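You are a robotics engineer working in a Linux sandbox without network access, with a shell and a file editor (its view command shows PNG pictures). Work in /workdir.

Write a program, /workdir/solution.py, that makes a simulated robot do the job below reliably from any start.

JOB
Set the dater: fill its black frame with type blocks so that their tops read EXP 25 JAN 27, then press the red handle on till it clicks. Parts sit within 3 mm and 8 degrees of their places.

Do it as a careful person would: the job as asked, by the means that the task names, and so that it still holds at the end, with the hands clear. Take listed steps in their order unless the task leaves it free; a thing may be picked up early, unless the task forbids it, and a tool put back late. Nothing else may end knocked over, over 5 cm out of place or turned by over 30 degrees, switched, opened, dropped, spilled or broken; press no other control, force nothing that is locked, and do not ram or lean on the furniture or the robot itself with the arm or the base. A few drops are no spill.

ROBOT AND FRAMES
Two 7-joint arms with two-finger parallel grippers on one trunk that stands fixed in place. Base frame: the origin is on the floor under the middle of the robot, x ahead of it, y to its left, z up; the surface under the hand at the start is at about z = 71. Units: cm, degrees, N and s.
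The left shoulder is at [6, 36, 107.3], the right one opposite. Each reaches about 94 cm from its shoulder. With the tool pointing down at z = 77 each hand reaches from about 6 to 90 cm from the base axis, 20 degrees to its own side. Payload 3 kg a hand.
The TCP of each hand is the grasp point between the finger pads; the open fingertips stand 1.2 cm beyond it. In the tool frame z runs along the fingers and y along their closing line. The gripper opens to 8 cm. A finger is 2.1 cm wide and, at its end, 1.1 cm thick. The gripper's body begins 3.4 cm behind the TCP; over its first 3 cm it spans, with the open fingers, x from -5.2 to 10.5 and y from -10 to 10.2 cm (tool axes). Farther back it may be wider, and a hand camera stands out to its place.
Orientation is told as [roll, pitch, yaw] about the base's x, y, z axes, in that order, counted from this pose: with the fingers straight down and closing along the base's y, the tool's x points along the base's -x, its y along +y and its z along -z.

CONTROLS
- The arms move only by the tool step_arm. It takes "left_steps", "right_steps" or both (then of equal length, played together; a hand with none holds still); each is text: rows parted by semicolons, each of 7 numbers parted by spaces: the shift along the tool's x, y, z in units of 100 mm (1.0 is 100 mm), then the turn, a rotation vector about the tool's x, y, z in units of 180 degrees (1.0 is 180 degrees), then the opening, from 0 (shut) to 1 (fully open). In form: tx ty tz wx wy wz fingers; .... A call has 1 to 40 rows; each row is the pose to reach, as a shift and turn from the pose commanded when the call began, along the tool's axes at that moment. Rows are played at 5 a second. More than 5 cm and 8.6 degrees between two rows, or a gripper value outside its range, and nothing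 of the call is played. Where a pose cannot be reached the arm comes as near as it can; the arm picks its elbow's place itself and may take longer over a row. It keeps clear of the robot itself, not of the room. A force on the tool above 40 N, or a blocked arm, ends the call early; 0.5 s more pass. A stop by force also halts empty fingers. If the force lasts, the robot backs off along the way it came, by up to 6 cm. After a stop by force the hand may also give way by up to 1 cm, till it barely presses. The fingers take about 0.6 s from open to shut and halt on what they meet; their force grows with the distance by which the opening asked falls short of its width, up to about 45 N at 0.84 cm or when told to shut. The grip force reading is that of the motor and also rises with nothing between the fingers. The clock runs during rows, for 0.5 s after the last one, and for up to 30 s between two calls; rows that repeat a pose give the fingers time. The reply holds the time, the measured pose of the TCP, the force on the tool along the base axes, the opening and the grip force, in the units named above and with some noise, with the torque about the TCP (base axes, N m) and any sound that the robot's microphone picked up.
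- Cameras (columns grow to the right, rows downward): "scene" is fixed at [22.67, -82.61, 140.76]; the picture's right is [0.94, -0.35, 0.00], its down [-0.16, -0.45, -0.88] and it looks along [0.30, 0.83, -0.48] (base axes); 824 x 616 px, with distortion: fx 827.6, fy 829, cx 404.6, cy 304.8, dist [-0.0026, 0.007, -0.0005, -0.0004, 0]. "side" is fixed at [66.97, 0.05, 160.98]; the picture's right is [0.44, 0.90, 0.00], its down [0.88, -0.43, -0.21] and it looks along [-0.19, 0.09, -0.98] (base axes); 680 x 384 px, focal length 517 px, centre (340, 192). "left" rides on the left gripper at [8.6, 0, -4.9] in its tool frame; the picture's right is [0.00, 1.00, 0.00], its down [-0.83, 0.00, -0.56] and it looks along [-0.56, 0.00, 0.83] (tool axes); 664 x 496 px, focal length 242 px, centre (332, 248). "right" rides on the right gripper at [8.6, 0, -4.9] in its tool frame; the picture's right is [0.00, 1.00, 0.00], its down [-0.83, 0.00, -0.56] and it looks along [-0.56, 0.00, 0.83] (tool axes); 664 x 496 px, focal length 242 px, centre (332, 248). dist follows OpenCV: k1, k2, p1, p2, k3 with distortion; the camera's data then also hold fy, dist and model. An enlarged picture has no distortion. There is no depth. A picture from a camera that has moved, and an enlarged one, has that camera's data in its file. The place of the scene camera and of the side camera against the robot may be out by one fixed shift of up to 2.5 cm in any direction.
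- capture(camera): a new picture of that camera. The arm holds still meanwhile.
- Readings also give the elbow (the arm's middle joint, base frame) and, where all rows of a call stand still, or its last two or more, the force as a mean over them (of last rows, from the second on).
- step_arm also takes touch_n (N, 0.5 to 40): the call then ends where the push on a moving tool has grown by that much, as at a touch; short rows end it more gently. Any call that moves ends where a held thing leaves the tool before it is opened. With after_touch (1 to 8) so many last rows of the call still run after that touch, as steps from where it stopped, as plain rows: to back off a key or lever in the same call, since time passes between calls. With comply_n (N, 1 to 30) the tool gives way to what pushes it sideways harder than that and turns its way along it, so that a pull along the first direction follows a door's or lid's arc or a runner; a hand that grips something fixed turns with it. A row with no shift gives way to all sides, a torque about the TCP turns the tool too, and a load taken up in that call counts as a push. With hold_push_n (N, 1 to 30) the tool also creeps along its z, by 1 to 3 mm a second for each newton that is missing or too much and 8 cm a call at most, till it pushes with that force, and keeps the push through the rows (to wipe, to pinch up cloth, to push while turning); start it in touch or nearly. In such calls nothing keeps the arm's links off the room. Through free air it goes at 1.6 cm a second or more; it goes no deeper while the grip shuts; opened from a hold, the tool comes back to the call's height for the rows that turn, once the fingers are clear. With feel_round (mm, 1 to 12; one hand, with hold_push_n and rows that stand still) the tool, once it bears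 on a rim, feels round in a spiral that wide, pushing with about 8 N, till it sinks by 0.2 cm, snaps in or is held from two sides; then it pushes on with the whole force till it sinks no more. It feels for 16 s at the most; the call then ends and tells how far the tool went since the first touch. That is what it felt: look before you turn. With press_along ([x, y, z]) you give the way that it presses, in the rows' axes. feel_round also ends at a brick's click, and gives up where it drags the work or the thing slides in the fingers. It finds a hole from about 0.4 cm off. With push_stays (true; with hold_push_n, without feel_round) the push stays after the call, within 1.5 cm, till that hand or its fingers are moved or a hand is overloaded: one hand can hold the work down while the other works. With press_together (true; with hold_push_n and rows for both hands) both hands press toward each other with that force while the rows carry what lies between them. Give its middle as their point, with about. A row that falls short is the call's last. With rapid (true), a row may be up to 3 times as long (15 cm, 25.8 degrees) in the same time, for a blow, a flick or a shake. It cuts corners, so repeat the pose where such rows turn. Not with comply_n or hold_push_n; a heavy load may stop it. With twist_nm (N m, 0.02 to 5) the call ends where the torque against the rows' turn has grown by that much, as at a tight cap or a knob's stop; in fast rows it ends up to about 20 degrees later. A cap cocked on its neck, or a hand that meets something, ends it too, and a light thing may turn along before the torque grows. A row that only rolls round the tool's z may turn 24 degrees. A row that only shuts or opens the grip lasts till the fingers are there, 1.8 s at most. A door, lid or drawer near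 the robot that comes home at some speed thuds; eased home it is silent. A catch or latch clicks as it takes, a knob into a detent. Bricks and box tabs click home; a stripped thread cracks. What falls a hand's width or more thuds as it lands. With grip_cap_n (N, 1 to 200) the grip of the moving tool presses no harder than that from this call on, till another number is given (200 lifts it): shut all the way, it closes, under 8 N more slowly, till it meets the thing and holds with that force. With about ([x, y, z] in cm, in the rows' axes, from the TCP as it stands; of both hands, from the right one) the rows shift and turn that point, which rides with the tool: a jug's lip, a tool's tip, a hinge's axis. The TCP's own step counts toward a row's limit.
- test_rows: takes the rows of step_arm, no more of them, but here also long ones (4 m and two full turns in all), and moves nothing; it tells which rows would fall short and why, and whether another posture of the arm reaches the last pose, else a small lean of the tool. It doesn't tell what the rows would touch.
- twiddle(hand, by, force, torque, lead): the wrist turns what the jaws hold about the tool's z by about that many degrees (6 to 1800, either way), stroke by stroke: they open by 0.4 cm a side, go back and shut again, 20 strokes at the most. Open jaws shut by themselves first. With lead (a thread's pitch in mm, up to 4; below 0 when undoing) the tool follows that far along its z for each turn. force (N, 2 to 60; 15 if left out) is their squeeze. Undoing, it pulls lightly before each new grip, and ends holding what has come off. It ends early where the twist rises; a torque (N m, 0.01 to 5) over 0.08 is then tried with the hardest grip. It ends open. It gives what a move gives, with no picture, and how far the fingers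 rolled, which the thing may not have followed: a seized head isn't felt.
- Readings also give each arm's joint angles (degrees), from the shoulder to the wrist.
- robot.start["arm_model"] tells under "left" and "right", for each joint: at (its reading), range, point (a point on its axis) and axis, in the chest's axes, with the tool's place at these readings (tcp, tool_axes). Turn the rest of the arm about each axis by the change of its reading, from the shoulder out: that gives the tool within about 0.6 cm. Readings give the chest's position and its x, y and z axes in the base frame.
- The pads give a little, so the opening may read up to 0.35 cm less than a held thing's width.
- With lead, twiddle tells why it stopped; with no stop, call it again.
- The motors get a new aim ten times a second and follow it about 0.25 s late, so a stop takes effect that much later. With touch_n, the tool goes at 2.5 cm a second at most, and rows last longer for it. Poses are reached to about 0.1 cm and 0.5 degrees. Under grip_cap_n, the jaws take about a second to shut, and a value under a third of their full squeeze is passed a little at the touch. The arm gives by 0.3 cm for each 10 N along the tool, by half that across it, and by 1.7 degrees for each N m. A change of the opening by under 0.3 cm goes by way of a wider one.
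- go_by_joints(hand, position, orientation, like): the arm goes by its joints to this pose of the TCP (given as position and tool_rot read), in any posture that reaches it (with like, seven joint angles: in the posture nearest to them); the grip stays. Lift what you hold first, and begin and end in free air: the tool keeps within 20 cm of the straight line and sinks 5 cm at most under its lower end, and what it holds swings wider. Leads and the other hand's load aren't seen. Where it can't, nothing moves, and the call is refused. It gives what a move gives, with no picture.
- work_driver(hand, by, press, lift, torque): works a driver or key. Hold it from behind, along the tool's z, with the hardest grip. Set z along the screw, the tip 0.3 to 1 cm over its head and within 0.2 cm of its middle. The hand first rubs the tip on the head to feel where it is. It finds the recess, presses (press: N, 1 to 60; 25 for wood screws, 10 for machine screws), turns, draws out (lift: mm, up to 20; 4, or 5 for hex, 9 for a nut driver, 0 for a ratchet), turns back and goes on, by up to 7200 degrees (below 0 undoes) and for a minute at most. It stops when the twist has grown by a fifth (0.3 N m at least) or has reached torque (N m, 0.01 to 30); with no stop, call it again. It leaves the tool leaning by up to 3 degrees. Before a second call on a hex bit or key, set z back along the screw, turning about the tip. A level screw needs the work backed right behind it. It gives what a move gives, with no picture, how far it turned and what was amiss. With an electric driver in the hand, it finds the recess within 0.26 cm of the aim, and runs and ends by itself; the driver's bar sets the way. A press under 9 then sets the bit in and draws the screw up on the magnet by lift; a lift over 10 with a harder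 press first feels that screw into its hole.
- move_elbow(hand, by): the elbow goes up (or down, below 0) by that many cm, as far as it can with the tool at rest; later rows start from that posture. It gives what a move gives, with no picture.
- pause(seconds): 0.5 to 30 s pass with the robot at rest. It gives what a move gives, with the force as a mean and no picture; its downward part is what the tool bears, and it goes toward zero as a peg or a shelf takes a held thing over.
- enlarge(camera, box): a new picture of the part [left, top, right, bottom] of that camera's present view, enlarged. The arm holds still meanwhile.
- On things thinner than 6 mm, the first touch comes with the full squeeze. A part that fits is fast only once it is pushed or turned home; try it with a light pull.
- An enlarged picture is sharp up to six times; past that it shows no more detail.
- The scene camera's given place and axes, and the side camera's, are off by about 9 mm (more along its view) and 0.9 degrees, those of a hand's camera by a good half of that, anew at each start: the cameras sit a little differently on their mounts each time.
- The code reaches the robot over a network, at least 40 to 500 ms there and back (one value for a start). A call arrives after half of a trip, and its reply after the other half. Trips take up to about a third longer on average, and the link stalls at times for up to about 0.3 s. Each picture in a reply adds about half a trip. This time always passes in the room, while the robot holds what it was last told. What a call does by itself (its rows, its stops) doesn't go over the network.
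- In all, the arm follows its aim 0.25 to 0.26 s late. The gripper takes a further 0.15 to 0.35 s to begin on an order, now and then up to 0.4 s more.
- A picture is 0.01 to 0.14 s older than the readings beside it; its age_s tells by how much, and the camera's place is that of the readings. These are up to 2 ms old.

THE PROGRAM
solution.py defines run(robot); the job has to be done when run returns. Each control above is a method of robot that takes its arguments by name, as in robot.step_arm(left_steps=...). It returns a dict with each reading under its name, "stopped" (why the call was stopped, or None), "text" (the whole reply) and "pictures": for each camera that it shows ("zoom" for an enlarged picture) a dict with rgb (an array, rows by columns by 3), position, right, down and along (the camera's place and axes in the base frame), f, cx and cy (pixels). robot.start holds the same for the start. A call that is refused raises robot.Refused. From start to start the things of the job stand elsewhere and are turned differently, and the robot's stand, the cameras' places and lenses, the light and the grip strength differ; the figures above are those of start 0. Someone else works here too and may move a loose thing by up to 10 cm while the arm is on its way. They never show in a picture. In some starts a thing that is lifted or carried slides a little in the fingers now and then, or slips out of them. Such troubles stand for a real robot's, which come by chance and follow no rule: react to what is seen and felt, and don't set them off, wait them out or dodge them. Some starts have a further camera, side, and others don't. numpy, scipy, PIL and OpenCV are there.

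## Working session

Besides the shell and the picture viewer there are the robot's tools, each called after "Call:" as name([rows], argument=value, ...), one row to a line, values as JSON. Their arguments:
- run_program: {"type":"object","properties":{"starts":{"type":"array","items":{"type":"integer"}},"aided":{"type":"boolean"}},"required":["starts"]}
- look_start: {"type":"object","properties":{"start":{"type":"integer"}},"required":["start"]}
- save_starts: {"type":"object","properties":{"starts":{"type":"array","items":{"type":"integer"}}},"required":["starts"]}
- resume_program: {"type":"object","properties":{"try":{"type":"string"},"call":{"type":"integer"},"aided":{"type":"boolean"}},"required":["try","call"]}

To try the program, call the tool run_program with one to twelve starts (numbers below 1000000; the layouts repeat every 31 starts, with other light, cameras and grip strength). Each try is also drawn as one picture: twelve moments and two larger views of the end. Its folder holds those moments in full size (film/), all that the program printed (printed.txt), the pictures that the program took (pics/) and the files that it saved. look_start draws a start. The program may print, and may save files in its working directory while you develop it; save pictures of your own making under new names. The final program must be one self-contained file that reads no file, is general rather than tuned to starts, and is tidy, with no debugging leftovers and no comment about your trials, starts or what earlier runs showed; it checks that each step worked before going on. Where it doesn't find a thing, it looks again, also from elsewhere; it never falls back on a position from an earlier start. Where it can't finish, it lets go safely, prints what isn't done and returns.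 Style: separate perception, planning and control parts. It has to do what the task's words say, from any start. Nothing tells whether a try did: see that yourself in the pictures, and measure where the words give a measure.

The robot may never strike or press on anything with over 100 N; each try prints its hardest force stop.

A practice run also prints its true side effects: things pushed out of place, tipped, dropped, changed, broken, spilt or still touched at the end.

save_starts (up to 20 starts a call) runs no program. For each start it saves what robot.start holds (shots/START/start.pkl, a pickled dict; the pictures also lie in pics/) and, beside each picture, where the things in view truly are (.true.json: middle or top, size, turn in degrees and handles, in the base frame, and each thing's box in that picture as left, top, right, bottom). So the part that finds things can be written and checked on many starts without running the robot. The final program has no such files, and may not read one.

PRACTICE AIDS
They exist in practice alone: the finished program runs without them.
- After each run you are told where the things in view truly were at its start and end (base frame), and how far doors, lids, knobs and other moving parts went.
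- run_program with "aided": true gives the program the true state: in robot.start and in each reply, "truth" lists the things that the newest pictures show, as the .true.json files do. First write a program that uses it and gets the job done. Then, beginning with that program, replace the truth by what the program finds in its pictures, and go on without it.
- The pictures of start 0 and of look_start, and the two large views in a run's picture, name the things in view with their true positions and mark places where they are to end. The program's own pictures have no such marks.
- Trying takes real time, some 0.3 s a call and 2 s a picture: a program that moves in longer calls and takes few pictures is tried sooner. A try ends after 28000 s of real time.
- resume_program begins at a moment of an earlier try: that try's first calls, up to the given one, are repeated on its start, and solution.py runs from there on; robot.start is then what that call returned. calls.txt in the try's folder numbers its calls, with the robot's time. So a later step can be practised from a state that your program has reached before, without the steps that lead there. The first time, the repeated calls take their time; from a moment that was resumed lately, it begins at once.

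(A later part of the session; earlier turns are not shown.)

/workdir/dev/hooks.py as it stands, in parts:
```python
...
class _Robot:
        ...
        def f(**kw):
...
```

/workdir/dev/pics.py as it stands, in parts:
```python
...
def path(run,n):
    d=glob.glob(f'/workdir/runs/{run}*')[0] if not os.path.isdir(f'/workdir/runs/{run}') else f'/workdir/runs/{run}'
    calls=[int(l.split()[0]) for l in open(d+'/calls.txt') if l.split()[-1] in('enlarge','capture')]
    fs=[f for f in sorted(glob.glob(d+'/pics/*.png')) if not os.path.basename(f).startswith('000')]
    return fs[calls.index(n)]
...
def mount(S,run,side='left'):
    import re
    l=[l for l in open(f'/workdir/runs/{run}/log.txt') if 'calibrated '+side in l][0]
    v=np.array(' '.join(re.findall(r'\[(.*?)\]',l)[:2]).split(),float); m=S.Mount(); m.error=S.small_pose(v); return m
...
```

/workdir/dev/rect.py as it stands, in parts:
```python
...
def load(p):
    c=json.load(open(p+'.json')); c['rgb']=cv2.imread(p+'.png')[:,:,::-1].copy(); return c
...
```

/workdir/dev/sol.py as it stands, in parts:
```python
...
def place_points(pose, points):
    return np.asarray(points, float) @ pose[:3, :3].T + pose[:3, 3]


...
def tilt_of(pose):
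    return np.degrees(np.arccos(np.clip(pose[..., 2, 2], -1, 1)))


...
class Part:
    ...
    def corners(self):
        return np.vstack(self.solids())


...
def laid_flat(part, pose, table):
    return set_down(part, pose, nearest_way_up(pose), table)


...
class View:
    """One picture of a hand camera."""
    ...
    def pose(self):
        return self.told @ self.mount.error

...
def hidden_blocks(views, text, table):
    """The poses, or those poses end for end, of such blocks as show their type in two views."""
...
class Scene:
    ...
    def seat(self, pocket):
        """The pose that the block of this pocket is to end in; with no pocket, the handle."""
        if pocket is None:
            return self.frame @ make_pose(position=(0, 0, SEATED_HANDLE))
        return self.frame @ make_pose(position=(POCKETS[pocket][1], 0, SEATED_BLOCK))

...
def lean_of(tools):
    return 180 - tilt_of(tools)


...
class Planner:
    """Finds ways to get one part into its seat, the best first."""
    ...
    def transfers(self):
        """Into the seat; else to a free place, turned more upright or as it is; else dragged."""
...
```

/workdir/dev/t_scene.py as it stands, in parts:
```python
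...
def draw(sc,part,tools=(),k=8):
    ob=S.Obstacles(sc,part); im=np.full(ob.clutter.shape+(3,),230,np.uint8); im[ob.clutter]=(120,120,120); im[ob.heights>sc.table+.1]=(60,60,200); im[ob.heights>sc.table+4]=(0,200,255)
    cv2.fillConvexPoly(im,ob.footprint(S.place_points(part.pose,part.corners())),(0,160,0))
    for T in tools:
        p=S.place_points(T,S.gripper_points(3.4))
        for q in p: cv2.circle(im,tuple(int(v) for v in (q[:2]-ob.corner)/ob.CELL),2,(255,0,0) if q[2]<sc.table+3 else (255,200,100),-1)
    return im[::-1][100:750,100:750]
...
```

```bash
cd /workdir && cat src/g_control.py; cat dev/t_type.py dev/pics.py dev/t_scene.py dev/hooks.py dev/x_drop.py dev/brief.py
```

```text
# ======================================================================================
# Control
# ======================================================================================

FULL_OPENING, ROWS_PER_CALL = 8.0, 20
FREE_STEP, CARRY_STEP, FEELING_STEP = 4.0, 1.6, 0.3  # in cm a row
TOUCH, PAD_GIVE = 4.0, 0.1


class Setback(Exception):
    """A step didn't work out, but may on another try."""


class Dropped(Exception):
    """The held part has left the fingers."""


class Unfinished(Exception):
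    """The job can't be taken any further."""


@dataclass
class Hold:
    """A part between the fingers, and its pose in the tool's axes."""

    part: Part
    pose: np.ndarray
    width: float


class Arm:
    """One arm with its gripper and its camera."""

    def __init__(self, robot, side):
        self.robot, self.side, self.sign = robot, side, 1 if side == "left" else -1
        start = robot.start
        shoulder = np.array(start["arm_model"][side]["point"][0]) @ np.array(start["chest axes"])
        self.reach = Reach(shoulder + start["chest position"], -45 * self.sign)
        self.parking = tool_pose(self.reach.shoulder + (29, 4 * self.sign, -2), 0)
        self.mount = Mount()
        self.hold = None
        self.read(start)
        self.aim, self.opening = self.pose, min(self.gap, FULL_OPENING)
        self.lens = View(start["pictures"][side], self.mount)
        self.camera_in_tool = np.linalg.inv(self.pose) @ self.lens.told

    def read(self, reply):
        rot = Rotation.from_euler("xyz", reply[f"{self.side}_tool_rot"], degrees=True).as_matrix()
        self.pose = make_pose(rot @ TOOL_DOWN, reply[f"{self.side}_position"])
        self.gap = reply[f"{self.side}_finger_gap"]
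        self.stopped = reply["stopped"] or ""
        self.clicked = any(line.startswith("heard") and ("snap" in line or "click" in line)
                           for line in reply["text"].splitlines())

    def held_pose(self):
        return self.pose @ self.hold.pose

    def points(self):
        """Points of the gripper and of what it holds, in the tool's axes."""
        if self.hold is None:
            return gripper_points(self.opening)
        load = place_points(self.hold.pose, self.hold.part.corners())
        return np.vstack([gripper_points(self.gap), load])

    # ---- Moves ----

    def rows(self, poses):
        steps = [np.linalg.inv(self.aim) @ pose for pose in poses]
        rows = [(*step[:3, 3] / 10, *turn_vector(step[:3, :3]) / 180, self.opening / FULL_OPENING)
                for step in steps]
        return {f"{self.side}_steps": "; ".join(" ".join(f"{value:.5f}" for value in row)
                                                for row in rows)}

    def in_reach(self, poses):
        return "every row is in reach" in self.robot.test_rows(**self.rows(poses))["text"]

    def play(self, poses, tested=True, **options):
        """Goes through the poses; tells whether the tool got to the last one."""
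        for first in range(0, len(poses), ROWS_PER_CALL):
            batch = poses[first:first + ROWS_PER_CALL]
            if tested and not self.in_reach(batch):
                raise Setback("a pose is out of reach")
            self.read(self.robot.step_arm(**self.rows(batch + batch[-1:] * 2), **options))
            arrived = not self.stopped and is_near(batch[-1], self.pose, 0.9, 3)
            self.aim = between(batch[-1], self.pose, 0.5) if arrived else self.pose
            if self.hold and ("left the tool" in self.stopped or self.gap < self.hold.width - 0.7):
                self.hold = None
                raise Dropped("the part slipped out of the fingers")
            if not arrived:
                return False
        return True

    def glide(self, goal):
        """Goes straight to a pose through free air."""
        if not self.play(self.reach.line(self.aim, goal, CARRY_STEP)):
            raise Setback("the hand was stopped on its way")

    def rise(self, floor, points=None):
        """Lifts the gripper and what it holds, or just these points, above the floor."""
        top = raised(self.aim, self.points() if points is None else points, floor)
        if distance(top, self.aim) > 0.15:
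            self.play(self.reach.line(self.aim, top, CARRY_STEP), tested=False)

    def travel(self, goal, floor, opening=None):
        """Goes to the goal, or to right above it, keeping everything above the floor."""
        self.rise(floor)
        self.opening = self.opening if opening is None else opening
        step = CARRY_STEP if self.hold else FREE_STEP
        for _ in range(3):
            if self.play(self.reach.route(self.aim, goal, self.points(), floor, step)):
                return
            if self.stopped:
                break
        raise Setback("the hand was stopped on its way")

    def unwind(self, floor):
        """Goes up and back to the posture that the arm started in."""
        self.rise(floor)
        with suppress(self.robot.Refused):
            self.read(self.robot.go_by_joints(
                hand=self.side, position=self.robot.start[f"{self.side}_position"],
                orientation=self.robot.start[f"{self.side}_tool_rot"],
                like=self.robot.start[f"{self.side}_joint angles"]))
            self.aim = self.pose

    def lower(self, goal, slack, tested=True):
        """Goes slowly towards a pose till it touches; tells whether it got within the slack.

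        A first touch may be a mere graze, so it goes on for as long as that gets it further.
        """
        if lean_of(goal) > STEEP_LEAN:
            self.read(self.robot.move_elbow(hand=self.side, by=20))
        left = self.pose[2, 3] - goal[2, 3]
        for _ in range(4):
            self.play(self.reach.line(self.aim, goal, FEELING_STEP), tested, touch_n=TOUCH)
            before, left = left, self.pose[2, 3] - goal[2, 3]
            if left < slack or left > before - 0.15 or self.clicked:
                break
        return left < slack

    def press(self, force, **options):
        """Pushes straight down with that force."""
        down = [round(float(value), 4) for value in -self.pose[2, :3]]
        self.play([self.aim] * 3, tested=False, hold_push_n=force, press_along=down, **options)
        self.aim = self.pose

    def drag(self, shift):
        """Moves sideways while it bears lightly on what is under the fingertips."""
        poses = self.reach.line(self.aim, shifted(self.aim, shift), 0.45)
        self.play([self.aim] * 2 + poses, tested=False, hold_push_n=3)
        self.aim = self.pose

    # ---- Fingers ----

    def set_opening(self, opening):
        self.opening = opening
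        self.play([self.aim], tested=False)

    def grip(self, part, holds):
        """Shuts the fingers on a part and makes sure that they have it in one of these holds."""
        opening = self.opening
        self.set_opening(0.0)
        hold, width = min(holds, key=lambda each: abs(each[1] - PAD_GIVE - self.gap))
        if abs(width - PAD_GIVE - self.gap) > 0.38:
            self.set_opening(opening)
            raise Setback("the fingers did not close squarely on the part")
        pose = np.linalg.inv(hold)
        pose[[0, 2], 3] = (np.linalg.inv(self.pose) @ part.pose)[[0, 2], 3]
        self.hold = Hold(part, pose, width)

    def release(self):
        """Lets go, and returns the part with the pose that it was left in."""
        part = self.hold.part
        part.pose, part.resolution, self.hold = self.held_pose(), 0.0, None
        self.set_opening(self.gap + 1.0)
        return part

    # ---- Camera ----

    def camera_place(self):
        return (self.pose @ self.camera_in_tool)[:3, 3]

    def picture(self):
        return View(self.robot.capture(camera=self.side)["pictures"][self.side], self.mount)

    def enlarged(self, middle, share):
        """A picture of that share of the view's width, around a pixel."""
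        size = np.clip(share, 1 / 6, 1) * self.lens.size
        corner = np.clip(middle - size / 2, 0, self.lens.size - size)
        box = [int(value) for value in (*corner, *corner + size)]
        return View(self.robot.enlarge(camera=self.side, box=box)["pictures"]["zoom"], self.mount)

    def close_up(self, target, width):
        """A picture about that many cm wide around a point."""
        self.lens.told = self.pose @ self.camera_in_tool
        pixels = width * self.lens.f / np.linalg.norm(target - self.camera_place())
        return self.enlarged(self.lens.project(target), pixels / self.lens.size[0])
import sys,time; sys.path.insert(0,'/workdir/dev'); import build; S=build.module(); import numpy as np, cv2, pics
np.set_printoptions(precision=2,suppress=True)
run,text=sys.argv[1:3]; m=pics.mount(S,run); views=[S.View(pics.load(run,int(a)),m) for a in sys.argv[3:]]
t=time.time(); print('spots',S.red_spots(S.red_looks(views),np.prod(S.type_size(text)[:2]),71))
P=S.hidden_blocks(views,text,71.0); print('%.1fs'%(time.time()-t))
for p in P: print(p[:3,3]-1.5*p[:3,2],'tilt %.1f yaw %.1f'%(S.tilt_of(p),S.heading(p[:3,0])),[int(S.shows_type(v,S.Part(text,p))) for v in views])
import sys,json,glob,os; import numpy as np, cv2
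def path(run,n):
    d=glob.glob(f'/workdir/runs/{run}*')[0] if not os.path.isdir(f'/workdir/runs/{run}') else f'/workdir/runs/{run}'
    calls=[int(l.split()[0]) for l in open(d+'/calls.txt') if l.split()[-1] in('enlarge','capture')]
    fs=[f for f in sorted(glob.glob(d+'/pics/*.png')) if not os.path.basename(f).startswith('000')]
    return fs[calls.index(n)]
def load(run,n):
    f=path(run,n); p=json.load(open(f[:-4]+'.json')); p['rgb']=cv2.imread(f)[:,:,::-1]; return p
def mount(S,run,side='left'):
    import re
    l=[l for l in open(f'/workdir/runs/{run}/log.txt') if 'calibrated '+side in l][0]
    v=np.array(' '.join(re.findall(r'\[(.*?)\]',l)[:2]).split(),float); m=S.Mount(); m.error=S.small_pose(v); return m
if __name__=='__main__':
    ims=[]; run=None
    for a in sys.argv[1:]:
        if 'start' in a: run=a; continue
        im=cv2.resize(cv2.imread(path(run,int(a))),(400,300),interpolation=cv2.INTER_AREA); cv2.putText(im,run[4:]+' #'+a,(4,16),0,.5,(0,255,255),1); ims.append(im)
    w=min(4,len(ims)); ims+=[ims[0]*0]*(-len(ims)%w)
    cv2.imwrite('/workdir/dev/t1.png',np.vstack([np.hstack(ims[i:i+w]) for i in range(0,len(ims),w)]))
import sys,pickle,time,glob; sys.path.insert(0,'/workdir/dev'); import build; S=build.module(); import numpy as np, cv2
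np.set_printoptions(precision=1,suppress=True)
L=S.Reach(np.array([6,36,107.3]),-45); R=S.Reach(np.array([6,-36,107.3]),45)
def load(f):
    d=pickle.load(open(f,'rb')); sc=S.Scene(); sc.table,sc.frame,sc.bare=d['table'],d['frame'],d['bare']; sc.parts=[S.Part(*p) for p in d['parts']]
    return sc,sc.parts[d['part']],d['pocket']
def draw(sc,part,tools=(),k=8):
    ob=S.Obstacles(sc,part); im=np.full(ob.clutter.shape+(3,),230,np.uint8); im[ob.clutter]=(120,120,120); im[ob.heights>sc.table+.1]=(60,60,200); im[ob.heights>sc.table+4]=(0,200,255)
    cv2.fillConvexPoly(im,ob.footprint(S.place_points(part.pose,part.corners())),(0,160,0))
    for T in tools:
        p=S.place_points(T,S.gripper_points(3.4))
        for q in p: cv2.circle(im,tuple(int(v) for v in (q[:2]-ob.corner)/ob.CELL),2,(255,0,0) if q[2]<sc.table+3 else (255,200,100),-1)
    return im[::-1][100:750,100:750]
if __name__=='__main__':
    cv2.imwrite('/workdir/dev/t2.png',np.hstack([cv2.resize(draw(*load(f)[:2]),(520,520),interpolation=cv2.INTER_AREA) for f in sys.argv[1:]]))


# ---------------- development hooks ----------------
import pickle as _pk, time as _tm, traceback as _tb
np.set_printoptions(precision=2, suppress=True, linewidth=200)
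_OUT = open('log.txt', 'w'); _ST = {'t': 0, 'truth': [], 'n': 0}; _PICS = []
_N = {'exp': 'EXP', 'two': '2', 'five': '5', 'jan': 'JAN', 'seven': '7', 'one': '1', 'jun': 'JUN', 'three': '3'}
def _log(*a): print('%6.1f' % _ST['t'], *a, file=_OUT, flush=True)
def _p(T): return '[%.2f %.2f %.2f | %.1f t%.1f]' % (*T[:3, 3], yaw_and_lean(T[:3, :3])[0], tilt_of(T))
def _tp(T): return '[%.2f %.2f %.2f | %.1f l%.1f]' % (*T[:3, 3], yaw_and_lean(T[:3, :3] @ TOOL_DOWN)[0], lean_of(T))
def _true(name, pose):
    c = pose[:3, 3] + pose[:3, 2] * (1.2 if name == HANDLE else -1.5)
    T = [t for t in _ST['truth'] if (t['name'] == 'dater handle' if name == HANDLE else _N.get(t['name'].split()[0]) == name)]
    if not T: return ''
    t = min(T, key=lambda t: np.linalg.norm(c - t['centre']))
    return ' err%s yaw%.1f tilt %s' % (c - t['centre'], wrap(heading(pose[:3, 0]) - t['yaw']), t['tilt'])
class _Robot:
    def __init__(s, r): s.r = r; s.start = r.start; s.Refused = r.Refused
    def __getattr__(s, k):
        def f(**kw):
            r = getattr(s.r, k)(**kw); _ST['n'] += 1
            _ST['t'] = r.get('time', _ST['t'])
            if k in ('capture', 'enlarge'):
                _ST['truth'] = r.get('truth') or []; _ST['pic'] = _ST['n']
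            if k == 'test_rows' and 'every row is in reach' not in r['text']: _log('   TEST', r['text'][:300].replace('\n', ' / '))
            if k == 'step_arm':
                ex = [l[:110] for l in r['text'].split('\n') if l and not l.startswith(('left', 'right', 'chest', 'time', 'stops so far'))]
                if 'passed its limit' in r['text']: _log('!! FORCE STOP #%d' % _ST['n'])
                h = 'left' if 'left_steps' in kw else 'right'
                _ST['q'] = r[h + '_joint angles']; _ST['text'] = ex
                if ex or 'hold_push_n' in kw: _log('   #%d' % _ST['n'], {a: b for a, b in kw.items() if 'steps' not in a and a != 'press_along'}, r[h + '_position'], r[h + '_wrist_force'], r[h + '_finger_gap'], ex)
            return r
        return f
def _wrap(cls, name, before=None, after=None):
    old = getattr(cls, name)
    def new(self, *a, **k):
        if before: _log(before(self, *a, **k))
        try: r = old(self, *a, **k)
        except (Setback, Dropped, Unfinished) as e:
            if not hasattr(e, 'said'): e.said = 1; _log('!!', type(e).__name__, e, 'in', name)
            raise
        if after: _log(after(self, r, *a, **k))
        return r
    setattr(cls, name, new)
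_pl = Arm.play
def _play(s, poses, *a, **k):
    r = _pl(s, poses, *a, **k)
    if not r and not s.stopped and 'hold_push_n' not in k: _log('!! short #%d' % _ST['n'], _tp(poses[-1]), _tp(s.pose), len(poses), _ST['q'], _ST['text'][-1:])
    return r
Arm.play = _play
_wrap(Arm, 'play'); _wrap(Arm, 'travel'); _wrap(Arm, 'glide'); _wrap(Job, 'pick'); _wrap(Job, 'reach_for'); _wrap(Job, 'drag', before=lambda s, p, g: '!! drag %s -> %s' % (_p(p.pose), _p(g))); _wrap(Job, 'fit'); _wrap(Job, 'put_down')
_wrap(Arm, 'grip', after=lambda s, r, h, *a: '  grip %s gap %.2f at %s' % (h.name, s.gap, _tp(s.pose)))
_wrap(Lookout, 'calibrate', after=lambda s, r, *a: 'calibrated %s doubt %.3f mount %s %s z %s' % (s.arm.side, s.arm.mount.doubt, s.arm.mount.error[:3, 3], turn_vector(s.arm.mount.error[:3, :3]), np.array([b.pose[2, 3] for b in r])))
_wrap(Lookout, 'first_survey', after=lambda s, r: 'table %.2f frame %s\n' % (s.scene.table, _p(s.scene.frame)) + '\n'.join('       %s %s res %.0f' % (b.name, _p(b.pose), b.resolution) for b in s.scene.parts))
_wrap(Lookout, 'glance', after=lambda s, r, p: '  glance#%d %s %s %s res %.0f%s' % (_ST['pic'], p.name, 'seen' if r else 'MISSED', _p(p.pose), p.resolution, _true(p.name, p.pose)))
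_wrap(Lookout, 'search', before=lambda s, n, p: '!! search %s near %s' % (n, p), after=lambda s, r, n, p: '   found#%d %s' % (_ST['pic'], [_p(b.pose) for b in s.scene.named(n)]))
_wrap(Lookout, 'measure_frame', after=lambda s, r, g: 'measure_frame#%d %s %s' % (_ST['pic'], r, r and _p(s.scene.frame)))
_wrap(Lookout, 'read_row', after=lambda s, r: 'row %s %s' % (r, [np.round((np.linalg.inv(s.scene.seat(k)) @ s.scene.seated(k).pose)[:3, 3], 2).tolist() for k in range(6) if s.scene.seated(k)]))
_ch = Lookout.check_hold
def _check(s):
    h = s.arm.hold; old = h.pose; _ch(s); d = h.pose @ np.linalg.inv(old)
    _log('  hold#%d' % _ST['pic'], 'MISSED' if h.pose is old else 'moved %s %s' % (h.pose[:3, 3] - old[:3, 3], turn_vector(d[:3, :3]).round(1)), _p(s.arm.held_pose()), _true(h.part.name, s.arm.held_pose()))
Lookout.check_hold = _check
_wrap(Job, 'bring', before=lambda s, k: '== %s %s' % (name_for(k), k))
_wrap(Job, 'plan', after=lambda s, r, p, k: '  plan %s cost %.1f %s open %.1f tool %s grasp %s goal %s' % ('final' if r.final else 'STOPOVER', r.cost, 'fitter' if r.reach is s.fitter.reach else 'HELPER', r.opening, _tp(p.pose @ r.grasp), r.grasp[:3, 3], _p(r.goal)))
_wrap(Job, 'sink_block', before=lambda s, seat: '  touch at %s' % (np.linalg.inv(seat) @ s.arm.held_pose())[:3, 3], after=lambda s, r, seat: '  in %s %s' % (r if r else 'NO!!', (np.linalg.inv(seat) @ s.arm.held_pose())[:3, 3]))
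_wrap(Job, 'press_handle', before=lambda s, seat: '  touch at %s' % (np.linalg.inv(seat) @ s.arm.held_pose())[:3, 3], after=lambda s, r, seat: '  on %s heard %s %s' % (r if r else 'NO!!', s.arm.clicked, (np.linalg.inv(seat) @ s.arm.held_pose())[:3, 3]))
_plan = Job.plan
def _plan_dump(s, part, pocket):
    try: return _plan(s, part, pocket)
    finally:
        if tilt_of(part.pose) > 20: _ST['d'] = _ST.get('d', 0) + 1; _pk.dump(dict(table=s.scene.table, frame=s.scene.frame, bare=s.scene.bare, parts=[(p.name, p.pose) for p in s.scene.parts], part=s.scene.parts.index(part), pocket=pocket), open('scene%d.pkl' % _ST['d'], 'wb'))
Job.plan = _plan_dump
_run = run
def run(robot):
    t0 = _tm.time()
    try: _run(_Robot(robot))
    except Exception: _log('!! CRASH', _tb.format_exc()); raise
    _log('end calls', _ST['n'], 'real %.0f cpu %.0f' % (_tm.time() - t0, _tm.process_time()))


# ---- sabotage: lets parts fall on the way ----
_carry = Job.carry; _SAB = {'done': set(), 'rng': None}
DROPS, LEANS, HANDLE_P = 1, (0, 25, 35, 45), 0.7
def _sab_carry(s, tool):
    arm = s.arm; part = arm.hold.part
    if _SAB['rng'] is None: _SAB['rng'] = np.random.default_rng(int(abs(s.scene.frame[0, 3] * 1e4)))
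    rng = _SAB['rng']
    if id(part) not in _SAB['done'] and not _SAB.get('busy') and distance(tool, arm.pose) > 6:
        _SAB['done'].add(id(part)); _SAB.setdefault('keep', []).append(part)
        if (rng.random() < HANDLE_P and not _SAB.get('h')) if part.name == HANDLE else (_SAB.get('n', 0) < DROPS and _SAB.get('last') != _SAB.get('pocket')):
            _SAB['n'] = _SAB.get('n', 0) + 1; _SAB['last'] = _SAB.get('pocket'); _SAB['h'] = part.name == HANDLE
            floor = s.scene.floor(part); arm.rise(floor)
            route = arm.reach.route(arm.aim, tool, arm.points(), floor, CARRY_STEP); i = int(rng.uniform(0.1, 1.0) * len(route))
            lean = 0 if part.name == HANDLE else rng.choice(LEANS); at = route[i]
            for _ in range(10):
                T = make_pose(turn(lean * direction(rng.uniform(0, 360))) @ at[:3, :3], at[:3, 3])
                if arm.reach.cost(raised(T, arm.points(), floor)) < 1: break
            else: T = at
            with suppress(Setback): arm.travel(T, floor)
            _log('!! SABOTAGE lean', lean, _p(arm.held_pose()))
            arm.hold = None; arm.set_opening(5.0)
            raise Dropped('sabotage')
    _carry(s, tool)
Job.carry = _sab_carry
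_bring = Job.bring
def _sab_bring(s, pocket):
    _SAB['pocket'] = name_for(pocket), pocket; _bring(s, pocket)
Job.bring = _sab_bring
_search = Lookout.search
def _sab_search(s, name, place):
    s.arm.picture()
    _log('   TRUE', [(t['centre'], t['yaw'], t['tilt']) for t in _ST['truth'] if (t['name'] == 'dater handle' if name == HANDLE else _N.get(t['name'].split()[0]) == name)])
    _search(s, name, place)
Lookout.search = _sab_search
import sys,glob,re
import numpy as np
for d in sorted(sum((glob.glob(f'/workdir/runs/{a}*') for a in sys.argv[1:]),[]),key=lambda d:(d.split('/')[-1][:3],int(d.split('start')[-1]))):
    L=open(d+'/log.txt').read().split('\n'); print('#####',d.split('/')[-1],L[-2][:60],'| feel',sum('feel_round' in l for l in L),'| missed',sum('glance' in l and 'MISSED' in l for l in L),'|',[l[7:22] for l in L if 'table' in l[:14]],[l.split()[4] for l in L if 'calibrated' in l])
    cur=''
    for i,l in enumerate(L):
        if '==' in l: cur=l.split('==')[1]
        big=False
        m=re.search(r'moved \[(.*?)\] \[(.*?)\]',l)
        if m: big=np.abs(np.array(m[1].split(),float)).max()>.3 or np.abs(np.array(m[2].split(),float)).max()>3
        m=re.search(r'err\[(.*?)\]',l)
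        if m and 'MISSED' not in l: big|=np.abs(np.array(m[1].split(),float)).max()>.25
        if '!!' in l or 'TEST' in l or 'STOPOVER' in l or ('hold' in l[:14] and 'MISSED' in l) or big or 'found#' in l or 'TRUE' in l or 'row False' in l or ('heard' in l and 'snap' not in l and 'True' not in l.split('heard')[1]) or 'Traceback' in l or 'Error' in l: print(cur.ljust(8),l[:190])
```

```bash
cd /workdir && export OMP_NUM_THREADS=1 OPENBLAS_NUM_THREADS=1; python3 dev/t_type.py 032_start102 7 149 152 155 158 161; python3 dev/t_type.py 032_start102 7 164 167 172;  python3 dev/t_type.py 032_start102 7 149 152 155 158 161 164 167 172; grep -n "found#\|search\|SABOT" runs/03[012]*/log.txt | cut -c1-200; sed -n '/search 7/,$p' runs/032_start102/log.txt | cut -c1-220 | head -50; ls runs/032_start102; ls runs
```

```text
spots [array([66.89, -5.75, 71.71]), array([70.23,  2.98, 73.36]), array([69.82,  5.43, 75.64])]
0.5s
[67.92 -5.58 70.85] tilt 129.7 yaw 166.3 [1, 0, 0, 0, 0]
[67.88 -5.56 70.78] tilt 132.6 yaw -13.2 [1, 0, 0, 0, 0]
[67.87 -5.57 70.78] tilt 133.1 yaw -13.2 [1, 0, 0, 0, 0]
[67.95 -5.63 70.86] tilt 128.3 yaw 163.9 [1, 0, 0, 0, 0]
spots []
0.0s
spots [array([66.89, -5.75, 71.71]), array([70.23,  2.98, 73.36]), array([69.82,  5.43, 75.64])]
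0.6s
[68.16 -6.15 71.53] tilt 97.0 yaw 167.8 [1, 0, 0, 0, 0, 0, 0, 1]
[68.23 -6.05 71.58] tilt 94.2 yaw -40.1 [1, 0, 0, 0, 0, 0, 0, 1]
[67.87 -6.01 70.76] tilt 132.9 yaw 162.4 [1, 0, 0, 0, 0, 0, 0, 1]
runs/031_start106/log.txt:21:  76.8 !! search 2 near [71.09 -6.43 80.29]
runs/031_start106/log.txt:22:  80.7    found#56 ['[62.36 -18.08 73.92 | 23.2 t0.0]', '[70.97 -6.43 73.92 | 64.5 t0.0]']
runs/031_start107/log.txt:82: 258.4 !! search handle near [68.72 18.49 72.54]
runs/031_start107/log.txt:83: 261.2    found#225 ['[77.93 16.41 72.57 | 40.7 t0.0]']
runs/031_start109/log.txt:101: 384.2 !! search handle near [77.4  25.26 80.41]
runs/031_start109/log.txt:102: 387.6    found#273 ['[77.73 25.32 72.59 | 53.5 t0.0]']
runs/031_start115/log.txt:56: 182.4 !! search 7 near [65.76 12.41 80.73]
runs/031_start115/log.txt:57: 185.6    found#145 ['[64.25 11.60 73.97 | 155.3 t0.0]']
runs/031_start115/log.txt:96: 325.9 !! search handle near [86.24 17.67 80.45]
runs/031_start115/log.txt:98: 329.0    found#255 ['[85.96 17.92 72.57 | 41.0 t0.0]']
runs/032_start101/log.txt:25: 103.7 !! search 5 near None
runs/032_start101/log.txt:26: 117.8    found#90 ['[47.01 5.11 74.04 | 47.6 t0.0]']
runs/032_start102/log.txt:57: 205.0 !! search 7 near [57.94  4.58 80.39]
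runs/032_start102/log.txt:58: 228.1    found#161 ['[69.04 -5.27 69.86 | -150.3 t129.9]']
runs/032_start96/log.txt:21:  57.0 !! search 2 near [67.   -8.06 80.43]
runs/032_start96/log.txt:22:  59.8    found#56 ['[45.87 -4.16 74.01 | -60.9 t0.1]', '[66.97 -8.02 74.06 | -1.5 t0.0]']
runs/032_start99/log.txt:86: 280.3 !! search JAN near [ 51.17 -10.75  73.92]
runs/032_start99/log.txt:87: 284.1    found#229 ['[56.28 -3.95 73.92 | 145.3 t0.0]']
 205.0 !! search 7 near [57.94  4.58 80.39]
 228.1    found#161 ['[69.04 -5.27 69.86 | -150.3 t129.9]']
 231.8   glance#164 7 MISSED [69.04 -5.27 69.86 | -150.3 t129.9] res 0 err[-0.38  0.69 -0.87] yaw24.8 tilt 90
 235.4   glance#167 7 MISSED [69.04 -5.27 69.86 | -150.3 t129.9] res 0 err[-0.38  0.69 -0.87] yaw24.8 tilt 90
 242.9   glance#172 7 seen [69.04 -5.27 69.86 | -150.3 t129.9] res 0 err[-0.38  0.69 -0.87] yaw24.8 tilt 90
 255.5 !! Unfinished there is no way to get hold of the 7 block in plan
 255.5 == EXP 0
 259.4   glance#185 EXP seen [50.79 -15.94 73.93 | -69.4 t0.0] res 48 err[-0.11  0.06 -0.07] yaw-0.4 tilt 0
 259.4   plan final cost 0.0 fitter open 3.4 tool [50.79 -15.94 73.73 | -69.4 l0.0] grasp [ 0.   0.  -0.2] goal [66.17 18.24 74.52 | -135.0 t0.0]
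 262.9   glance#188 EXP seen [50.79 -15.95 73.93 | -69.4 t0.0] res 44 err[-0.11  0.05 -0.07] yaw-0.4 tilt 0
 271.9   grip EXP gap 2.15 at [50.85 -15.84 73.65 | -69.5 l0.0]
 284.8   hold#201 moved [-0.04 -0.09 -0.05] [0.1 0.1 0. ] [66.00 18.40 77.87 | -135.2 t0.2]  err[-0.1   0.1  -0.03] yaw-0.2 tilt 0
 290.2   touch at [-0.07  0.08  0.51]
 290.2   hold#206 moved [ 0.01  0.01 -0.01] [ 0.1 -0.   0.1] [66.28 18.24 75.03 | -134.8 t0.2]  err[-0.02  0.04 -0.07] yaw0.2 tilt 0
 290.2   in True [-0.08  0.08  0.52]
 294.2   glance#209 EXP seen [66.13 18.28 74.57 | -135.2 t0.2] res 41 err[-0.06  0.08 -0.03] yaw-0.2 tilt 0
 294.2 == JAN 3
 299.2   glance#213 JAN seen [53.45 -8.37 73.93 | 81.5 t0.0] res 49 err[-0.05  0.03 -0.07] yaw-0.5 tilt 0
 299.2   plan final cost 1.0 fitter open 3.4 tool [53.45 -8.37 74.08 | -98.5 l0.0] grasp [0.   0.   0.15] goal [61.36 13.43 74.52 | -135.0 t0.0]
 304.2   glance#216 JAN seen [53.45 -8.37 73.93 | 81.6 t0.0] res 43 err[-0.05  0.03 -0.07] yaw-0.4 tilt 0
 312.5   grip JAN gap 2.05 at [53.38 -8.45 74.27 | -98.6 l0.2]
 325.2   hold#229 moved [-0.01  0.08 -0.02] [0.2 0.  0. ] [61.22 13.36 77.95 | -134.7 t0.4]  err[-0.08  0.05 -0.05] yaw0.3 tilt 1
 330.1    #233 {'touch_n': 4.0} [61.56, 13.59, 75.88] [0.3, 0.1, 0.2] 2.05 ['stopped in row 10 (left hand): the force on the tool changed by as much as was asked; the commanded pose now l']
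 332.3   touch at [0.05 0.01 0.03]
 332.3   hold#236 moved [-0.05  0.    0.03] [-0.  -0.1  0. ] [61.36 13.42 74.52 | -134.7 t0.2]  err[-0.04  0.13 -0.08] yaw0.3 tilt 0
 332.3   in True [0.01 0.01 0.01]
 336.3   glance#239 JAN seen [61.31 13.35 74.57 | -134.7 t0.1] res 43 err[-0.09 -0.05 -0.03] yaw0.3 tilt 0
 340.2 row False [[-0.0, -0.05, 0.05], [0.05, -0.05, 0.02], [0.1, -0.0, 0.03], [0.05, 0.01, 0.02], [0.05, -0.06, 0.04]]
 340.2 == 2 1
 340.2 == 5 2
 340.2 == 2 4
 340.2 == 7 5
 349.7   glance#248 7 MISSED [69.04 -5.27 69.86 | -150.3 t129.9] res 0 err[-0.38  0.69 -0.87] yaw24.8 tilt 90
 353.4   glance#251 7 MISSED [69.04 -5.27 69.86 | -150.3 t129.9] res 0 err[-0.38  0.69 -0.87] yaw24.8 tilt 90
 360.9   glance#256 7 seen [69.04 -5.27 69.86 | -150.3 t129.9] res 0 err[-0.38  0.69 -0.87] yaw24.8 tilt 90
 373.3 !! Unfinished there is no way to get hold of the 7 block in plan
 373.3 == EXP 0
 373.3 == JAN 3
 378.0 row False [[0.08, -0.04, 0.06], [0.07, -0.05, 0.09], [0.12, -0.0, 0.09], [0.05, 0.03, 0.05], [0.04, -0.07, 0.1]]
 378.0 == 2 1
 378.0 == 5 2
 378.0 == 2 4
 378.0 == 7 5
 386.1   glance#274 7 MISSED [69.04 -5.27 69.86 | -150.3 t129.9] res 0 err[-0.38  0.69 -0.87] yaw24.8 tilt 90
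 389.8   glance#277 7 MISSED [69.04 -5.27 69.86 | -150.3 t129.9] res 0 err[-0.38  0.69 -0.87] yaw24.8 tilt 90
 397.2   glance#282 7 seen [69.04 -5.27 69.86 | -150.3 t129.9] res 0 err[-0.38  0.69 -0.87] yaw24.8 tilt 90
 409.6 !! Unfinished there is no way to get hold of the 7 block in plan
 409.6 == EXP 0
 409.6 == JAN 3
 414.2 row False [[0.1, -0.07, 0.07], [0.08, -0.07, 0.08], [0.13, -0.04, 0.1], [0.06, 0.0, 0.06], [0.05, -0.1, 0.11]]
calls.txt
film
film.png
log.txt
pics
printed.txt
scene1.pkl
scene2.pkl
scene3.pkl
solution.py
003_start0
004_start0
005_start0
006_start0
007_start0
008_start0
009_start14
009_start16
009_start17
009_start18
009_start4
009_start5
009_start6
009_start7
010_start16
010_start4
011_start0
012_start0
013_start0
014_start0
014_start10
014_start11
014_start15
014_start2
014_start20
014_start7
014_start9
015_start0
016_start10
016_start16
016_start2
016_start7
017_start1
017_start10
017_start11
017_start3
017_start4
017_start5
017_start6
017_start8
018_start12
018_start13
018_start14
018_start15
018_start17
018_start18
018_start19
018_start20
018_start21
018_start22
018_start3
018_start9
019_start17
020_start9
021_start0
021_start14
021_start17
021_start3
021_start5
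021_start6
021_start8
021_start9
022_start31
022_start34
022_start37
022_start40
022_start43
022_start45
022_start48
022_start52
023_start0
024_start0
025_start23
025_start32
025_start33
025_start35
025_start36
025_start38
025_start39
025_start41
025_start42
025_start44
026_start32
026_start33
026_start36
027_start62
027_start65
027_start66
027_start67
027_start68
027_start69
027_start71
027_start75
028_start62
028_start67
028_start68
028_start75
029_start62
029_start65
029_start67
029_start75
030_start93
030_start94
030_start95
031_start105
031_start106
031_start107
031_start108
031_start109
031_start110
031_start111
031_start112
031_start113
031_start114
031_start115
031_start116
032_start100
032_start101
032_start102
032_start103
032_start104
032_start126
032_start96
032_start97
032_start98
032_start99
```

```bash
cd /workdir && cat src/c_labels.py
```

```text
# ======================================================================================
# Perception
# ======================================================================================


class Mount:
    """How a hand camera truly sits, as against the place that its pictures tell."""

    def __init__(self):
        self.error = np.eye(4)
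        self.doubt = np.inf  # in cm


class View:
    """One picture of a hand camera."""

    def __init__(self, picture, mount):
        self.rgb = np.asarray(picture["rgb"], np.float32)
        self.mount = mount
        axes = np.column_stack([picture["right"], picture["down"], picture["along"]])
        self.told = make_pose(Rotation.from_matrix(axes).as_matrix(), picture["position"])
        self.f = float(picture["f"])
        self.centre = np.array([picture["cx"], picture["cy"]], float) - 0.5
        self.size = np.array(self.rgb.shape[1::-1])
        self.lens = np.array([[self.f, 0, self.centre[0]], [0, self.f, self.centre[1]], [0, 0, 1]])
        self.grey = np.ascontiguousarray(self.rgb[..., 1])

    @property
    def pose(self):
        return self.told @ self.mount.error

    def project(self, points):
        pose = self.pose
        local = (np.asarray(points) - pose[:3, 3]) @ pose[:3, :3]
        return self.f * local[..., :2] / np.maximum(local[..., 2:], 1e-3) + self.centre

    def holds(self, pixels, margin=0):
        return np.all((pixels >= margin) & (pixels <= self.size - 1 - margin), axis=-1)

    def on_plane(self, pixels, height):
        """The points at this height that these pixels show."""
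        pose = self.pose
        flat = (np.asarray(pixels, float) - self.centre) / self.f
        rays = flat @ pose[:3, :2].T + pose[:3, 2]
        return pose[:3, 3] + rays * (height - pose[2, 3]) / np.minimum(rays[..., 2:], -1e-3)

    def redness(self):
        red, green, blue = cv2.split(cv2.GaussianBlur(self.rgb, (0, 0), 0.7))
        return (red - 2 * green + blue) / (red + green + blue + 30)

    def brownness(self):
        red, _, blue = cv2.split(cv2.GaussianBlur(self.rgb, (0, 0), 0.7))
        return (red - blue) / (red + blue + 30)


def sample(image, pixels):
    pixels = np.asarray(pixels, np.float32)
    return cv2.remap(image, pixels, None, cv2.INTER_LINEAR, borderMode=cv2.BORDER_REPLICATE)


def through(homography, points):
    mapped = points @ homography[:, :2].T + homography[:, 2]
    return mapped[..., :2] / mapped[..., 2:]


def standardised(rows):
    return unit(rows - rows.mean(axis=-1, keepdims=True))


# ---- Type blocks ---------------------------------------------------------------------

PIXELS_PER_GRAIN = 6
BETWEEN_PADS = 1.7  # the depth of a held label that the pads never hide
PLAY_IN_PADS = (0.12, 0.05, 0.4, 0.6, 2.0, 0.6)  # across, along the closing line, down


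@dataclass
class Sighting:
    """A block's top in one picture: its text and the pixels of its key points."""

    view: View
    text: str
    pixels: np.ndarray
    weights: np.ndarray
    misfit: float

    def residuals(self, pose):
        """How badly this pose of the block explains the sighting, in standard errors."""
        seen = self.view.project(place_points(pose, key_points(self.text)))
        return self.weights @ (seen - self.pixels).ravel()

    @property
    def resolution(self):
        """Pixels to the cm, in the direction that has the fewest; less if glare spoils them."""
        points = key_points(self.text)[:, :2]
        linear = np.linalg.lstsq(points - points.mean(0), self.pixels, rcond=None)[0]
        return np.linalg.svd(linear)[1][-1] * (1.0 if self.misfit < 0.13 else 0.3)


def key_points(text):
    x = bar_length(block_width(text)) / 2
    return np.array([[-x, 0.9, 0], [x, 0.9, 0], [x, -0.85, 0], [-x, -0.85, 0]])


@lru_cache(None)
def label_grid(width, step):
    x, y = int((width / 2 - 0.08) / step), int((BLOCK_DEPTH / 2 - 0.08) / step)
    return np.stack(np.meshgrid(np.arange(-x, x + 1), np.arange(-y, y + 1)), axis=-1) * step


@lru_cache(None)
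def label_print(text, step, blur):
    """The type and the red bar on the label's grid, each from 0 to 1."""
    half = bar_length(block_width(text)) / 2
    low, high = BAR_Y - BAR_THICKNESS / 2, BAR_Y + BAR_THICKNESS / 2
    bar = [np.array([[-half, low], [half, low], [half, high], [-half, high]])]
    glyph = [np.array([pair.split(",") for pair in outline.split()], float) / 100
             for outline in GLYPHS[text].split("/")]
    layers = []
    for outlines in (glyph, bar):
        canvas = np.zeros((800, 800), np.uint8)
        cv2.fillPoly(canvas, [np.int32(np.round((line * 200 + 400) * 16)) for line in outlines],
                     1, shift=4)
        soft = cv2.GaussianBlur(np.float32(canvas), (0, 0), blur * 200)
        layers.append(sample(soft, label_grid(block_width(text), step) * 200 + 400))
    return layers


@lru_cache(None)
def slant_trials(width):
    """Maps from a label to the axes of its bar, for all the slants it may be seen at."""
    maps = np.array([[[1, ratio * shear, -BAR_Y * ratio * shear],
                      [0, ratio, -BAR_Y * ratio], [0, 0, 1]]
                     for ratio in np.geomspace(0.33, 2.7, 19)
                     for shear in np.linspace(-1.3, 1.3, 23)])
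    points = label_grid(width, 0.1).reshape(-1, 2)
    return maps, np.array([through(each, points) for each in maps])


def red_bars(view):
    """The middle and the length, as a vector, of each narrow red patch."""
    redness = view.redness()
    redness -= np.clip(np.median(redness), -0.03, 0.03)
    bars = []
    for level in (0.12, 0.06, 0.22):
        _, patches, stats, middles = cv2.connectedComponentsWithStats(np.uint8(redness > level))
        areas = stats[:, cv2.CC_STAT_AREA]
        for index in [i for i in np.argsort(-areas) if i > 0 and 12 <= areas[i] < 12000][:30]:
            spread, axes = np.linalg.eigh(np.cov(np.nonzero(patches == index)[::-1]))
            span, middle = axes[:, 1] * np.sqrt(12 * spread[1]), middles[index]
            length = np.linalg.norm(span)
            known = any(np.linalg.norm(middle - other) < 0.1 * length
                        and abs(np.linalg.norm(reach) / length - 1) < 0.1 for other, reach in bars)
            if spread[1] > 2.5 * spread[0] and not known:
                bars.append((middle, span))
    return bars


def smoothed(grey, homography, blur):
    """The picture, blurred by about that many cm of the label."""
    scale = np.sqrt(abs(np.linalg.det(homography[:2, :2]))) / abs(homography[2, 2])
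    return cv2.GaussianBlur(grey, (0, 0), float(np.clip(scale * blur, 0.3, 12)))


def guess_labels(grey, middle, span):
    """The likeliest texts above a red bar, each with a rough map into the picture."""
    best = {}
    for width, sign in product((1.4, 2.8), (1, -1)):
        x = sign * span / bar_length(width)
        bar_axes = np.array([[x[0], x[1], middle[0]], [x[1], -x[0], middle[1]], [0, 0, 1]])
        maps, points = slant_trials(width)
        seen = standardised(sample(smoothed(grey, bar_axes, 0.05), through(bar_axes, points)))
        for text in (text for text in GLYPHS if block_width(text) == width):
            scores = seen @ standardised(-sum(label_print(text, 0.1, 0.07)).ravel())
            if scores.max() > best.get(text, (0.55,))[0]:
                best[text] = scores.max(), bar_axes @ maps[scores.argmax()]
    ranked = sorted(best, key=lambda text: -best[text][0])
    return [(text, best[text][1]) for text in ranked[:3]]


def align_label(grey, text, homography, step, blur, freedoms, depth):
    """Fits the print to the picture, allowing for uneven light, shaded rims and blur.

    Only a strip of that depth along the text counts.
    Returns the map from label to picture, the share of the contrast left unexplained
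    and the spread of the map's entries.
    """
    grid = label_grid(block_width(text), step)
    strip = np.abs(grid[:, 0, 1]) < depth / 2
    grid, glyph, bar = (each[strip] for each in (grid, *label_print(text, step, blur)))
    dy, dx = np.gradient(glyph + bar, step)
    (dxy, dxx), dyy = np.gradient(dx, step), np.gradient(dy, step, axis=0)
    x, y = grid[..., 0], grid[..., 1]
    radial = dx * x + dy * y
    rims = [np.exp((side - side.max()) / 0.08) * along ** power
            for side, along in ((x, y), (-x, y), (y, x), (-y, x)) for power in range(3)]
    light = [np.ones_like(x), x, y, x * x, x * y, y * y] + rims
    paint = [glyph, bar, glyph * x, glyph * y, bar * x, dxx, dxy, dyy, np.hypot(dx, dy)]
    motion = [dx * x, dx * y, dx, dy * x, dy * y, dy, -radial * x, -radial * y][:freedoms]
    terms = np.stack(paint + light + motion, axis=-1).reshape(x.size, -1)
    solver = np.linalg.pinv(terms)
    image = smoothed(grey, homography, 0.8 * blur)
    for _ in range(12):
        seen = sample(image, through(homography, grid)).ravel()
        weights = solver @ seen
        if weights[0] > -3:
            return homography, np.inf, None
        change = np.zeros(9)
        change[:freedoms] = weights[-freedoms:] / weights[0]
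        size = np.abs(change).max()
        change *= min(1.0, 0.15 / max(size, 1e-9))
        homography = homography @ np.linalg.inv(np.eye(3) + change.reshape(3, 3))
        if size < 3e-4:
            break
    printed = terms[:, :len(paint)] @ weights[:len(paint)]
    noise = np.std(seen - terms @ weights)
    spread = solver[-freedoms:] * PIXELS_PER_GRAIN * noise / weights[0]
    return homography, noise / np.std(printed) + size, spread


def make_sighting(view, text, homography, misfit, spread):
    points = key_points(text)[:, :2]
    pixels = through(homography, points)
    nudged = [through(homography @ (np.eye(3) + nudge.reshape(3, 3)), points)
              for nudge in 1e-5 * np.eye(9)[:8]]
    errors = (np.array(nudged) - pixels).reshape(8, 8).T / 1e-5 @ spread
    covariance = errors @ errors.T + 0.3 ** 2 * np.tile(np.eye(2), (4, 4)) + 0.05 ** 2 * np.eye(8)
    return Sighting(view, text, pixels, np.linalg.inv(np.linalg.cholesky(covariance)), misfit)


def fit_label(view, text, homography, tolerance, depth=BLOCK_DEPTH):
    """The sighting of this text, from a rough map into the picture, or None."""
    homography, misfit, _ = align_label(view.grey, text, homography, 0.07, 0.09, 6, depth)
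    if misfit < 0.65:
        homography, misfit, spread = align_label(view.grey, text, homography, 0.03, 0.05, 8, depth)
        if misfit < tolerance and view.holds(through(homography, key_points(text)[:, :2]), 2).all():
            return make_sighting(view, text, homography, misfit, spread)
    return None


def read_labels(view):
    """All the block tops that a picture shows."""
    found = []
    for middle, span in red_bars(view):
        if all(cv2.pointPolygonTest(np.float32(each.pixels), tuple(middle), True) < -2
               for each in found):
            trials = [fit_label(view, text, homography, 0.25)
                      for text, homography in guess_labels(view.grey, middle, span)]
            found += sorted(filter(None, trials), key=lambda each: each.misfit)[:1]
    return found


def follow_label(view, text, pose):
    """The sighting of a block that is expected close to this pose, or None."""
    step, slack = 0.05, 34
    homography = view.lens @ (np.linalg.inv(view.pose) @ pose)[:3, [0, 1, 3]]
    printed = -sum(label_print(text, step, 0.07))
    rows, columns = np.array(printed.shape) // 2 + slack
    grid = np.stack(np.meshgrid(np.arange(-columns, columns + 1), np.arange(-rows, rows + 1)), -1)
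    seen = sample(smoothed(view.grey, homography, 0.05), through(homography, grid * step))
    scores = cv2.matchTemplate(*(image - cv2.GaussianBlur(image, (0, 0), 5)
                                 for image in (np.log(seen + 10), printed)), cv2.TM_CCOEFF_NORMED)
    peaks = np.argwhere(scores == ndimage.maximum_filter(scores, 7))
    for y, x in (peaks[np.argsort(-scores[tuple(peaks.T)])[:5]] - slack) * step:
        start = homography @ [[1, 0, x], [0, 1, y], [0, 0, 1]]
        sighting = fit_label(view, text, start, 0.3, BETWEEN_PADS)
        if sighting:
            return sighting
    return None


def label_pose(sighting, likely_up=UP):
    """The pose of a block from one sighting of its top."""
    view, points = sighting.view, key_points(sighting.text)
    _, turns, shifts, _ = cv2.solvePnPGeneric(points, sighting.pixels, view.lens, None,
                                              flags=cv2.SOLVEPNP_IPPE)
    fits = []
    for rvec, shift in zip(turns, shifts):
        start = view.pose @ make_pose(cv2.Rodrigues(rvec)[0], shift.ravel())

        def residuals(six):
            pose = start @ small_pose(six)
            lean = pose[:3, 2] - likely_up
            return np.r_[sighting.residuals(pose), 3 * lean / np.sqrt(lean @ lean + 0.03)]

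        fit = least_squares(residuals, np.zeros(6), method="lm")
        fits.append((fit.cost, start @ small_pose(fit.x)))
    return min(fits, key=lambda fit: fit[0])[1]


def held_label_pose(view, text, expected, tool):
    """The pose of a block between the pads, or None. They let it slide down or swivel."""
    closing, middle = tool[:3, 1], tool[:3, 3] + 0.3 * tool[:3, 2]
    across = unit(np.cross(closing, UP))
    axes = make_pose(np.c_[across, closing, np.cross(across, closing)], middle)

    def moved(six):
        return axes @ small_pose(six * PLAY_IN_PADS) @ np.linalg.inv(axes) @ expected

    def residuals(six, sighting):
        return np.r_[0.5 * sighting.residuals(moved(six)), 2 * np.arcsinh(six / 2)]

    followed = follow_label(view, text, expected)
    for sighting in [followed] if followed else read_labels(view):
        if sighting.text == text:
            fit = least_squares(residuals, np.zeros(6), method="lm", args=(sighting,))
            if fit.cost < 60 and is_near(moved(fit.x), expected, 2.0, 50):
                return moved(fit.x)
    return None
```

```bash
cd /workdir && export OMP_NUM_THREADS=1 OPENBLAS_NUM_THREADS=1; cat > /tmp/t102.py <<'E'
import sys,time; sys.path.insert(0,'/workdir/dev'); import t_scene as T; S=T.S; import numpy as np, cv2, pics
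np.set_printoptions(precision=2,suppress=True)
run='032_start102'; m=pics.mount(S,run); views=[S.View(pics.load(run,a),m) for a in (149,152,155,158,161,164,167,172)]
sc,part,pocket=T.load(f'runs/{run}/scene1.pkl')
P=S.hidden_blocks(views,'7',sc.table)
for p in P: print(p, S.place_points(p,part.corners())[:,2].min()-sc.table)
part.pose=S.laid_flat(part,P[0],sc.table); print(part.pose, part.pose[:3,3]-1.5*part.pose[:3,2])
t=time.time(); f=S.Planner(sc,part,sc.seat(pocket),T.L,T.R).transfers(); print(time.time()-t,len(f))
for r in f[:3]: print(r.cost,r.width,r.opening,r.final,r.goal[:3,3],S.tilt_of(r.goal),S.lean_of(part.pose@r.grasp))
cv2.imwrite('dev/t2.png',T.draw(sc,part,[part.pose@r.grasp for r in f[:1]]))
E
python3 /tmp/t102.py; cat dev/t_up.py | head -40
```

```text
[[-0.12  0.32  0.94 69.57]
 [ 0.03  0.95 -0.32 -6.64]
 [-0.99 -0.01 -0.12 71.35]
 [ 0.    0.    0.    1.  ]] -0.2856550578089667
[[ 0.06 -0.23  0.97 69.69]
 [-0.05 -0.97 -0.23 -6.39]
 [ 1.   -0.04 -0.07 71.47]
 [ 0.    0.    0.    1.  ]] -0.19857618911311192
[[-0.65  0.29  0.7  68.93]
 [ 0.21  0.96 -0.2  -6.3 ]
 [-0.73  0.02 -0.68 69.74]
 [ 0.    0.    0.    1.  ]] -1.720727619527949
[[ 0.    0.32  0.95 69.57]
 [ 0.    0.95 -0.32 -6.64]
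 [-1.    0.    0.   71.63]
 [ 0.    0.    0.    1.  ]] [68.15 -6.15 71.63]
2.2881038188934326 24
3.948000034150946 0 0 False [66.74 -9.46 71.63] 89.99999999999999 0.0
3.948000034150946 0 0 False [ 67.57 -10.1   71.63] 89.99999999999999 0.0
4.341062274776659 0 0 False [ 68.53 -10.5   71.63] 89.99999999999999 0.0
import sys; sys.path.insert(0,'/workdir/dev'); from t_scene import *; import pics
def seq(sc,b,k):
    out=[]; t0=time.time()
    for it in range(6):
        P=S.Planner(sc,b,sc.seat(k),L,R).transfers()
        if not P: out.append('NONE'); break
        p=P[0]; out.append('%s%.1f l%d>%d t%d w%.1f %s'%('' if p.reach is L else 'R',p.cost,S.lean_of(b.pose@p.grasp),S.lean_of(p.goal@p.hold),round(S.tilt_of(p.goal)),p.width,p.goal[:2,3])); b.pose=S.laid_flat(b,p.goal,sc.table)
        if p.final: break
    print('%.0fs'%(time.time()-t0),' | '.join(out),flush=True)
if __name__=='__main__':
    for run,c in (('025_start32',(66,69,72,75,80)),):
        m=pics.mount(S,run); sc,b,k=load(f'runs/{run}/scene1.pkl'); b.pose=S.hidden_blocks([S.View(pics.load(run,a),m) for a in c],'2',71)[0]; seq(sc,b,k)
    for f,xy in (('43/scene4',(73,1)),('43/scene4',(80,8)),('34/scene1',(69.5,6.5)),('37/scene1',(53.2,15.6)),('40/scene1',(65.2,9.1))):
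      for yaw in (30,100):
        sc,b,k=load(f'runs/022_start{f}.pkl'); b.pose=S.level_pose((*xy,sc.table),yaw)@S.make_pose(S.UPTURNED); print(f,end=' '); seq(sc,b,k)
```

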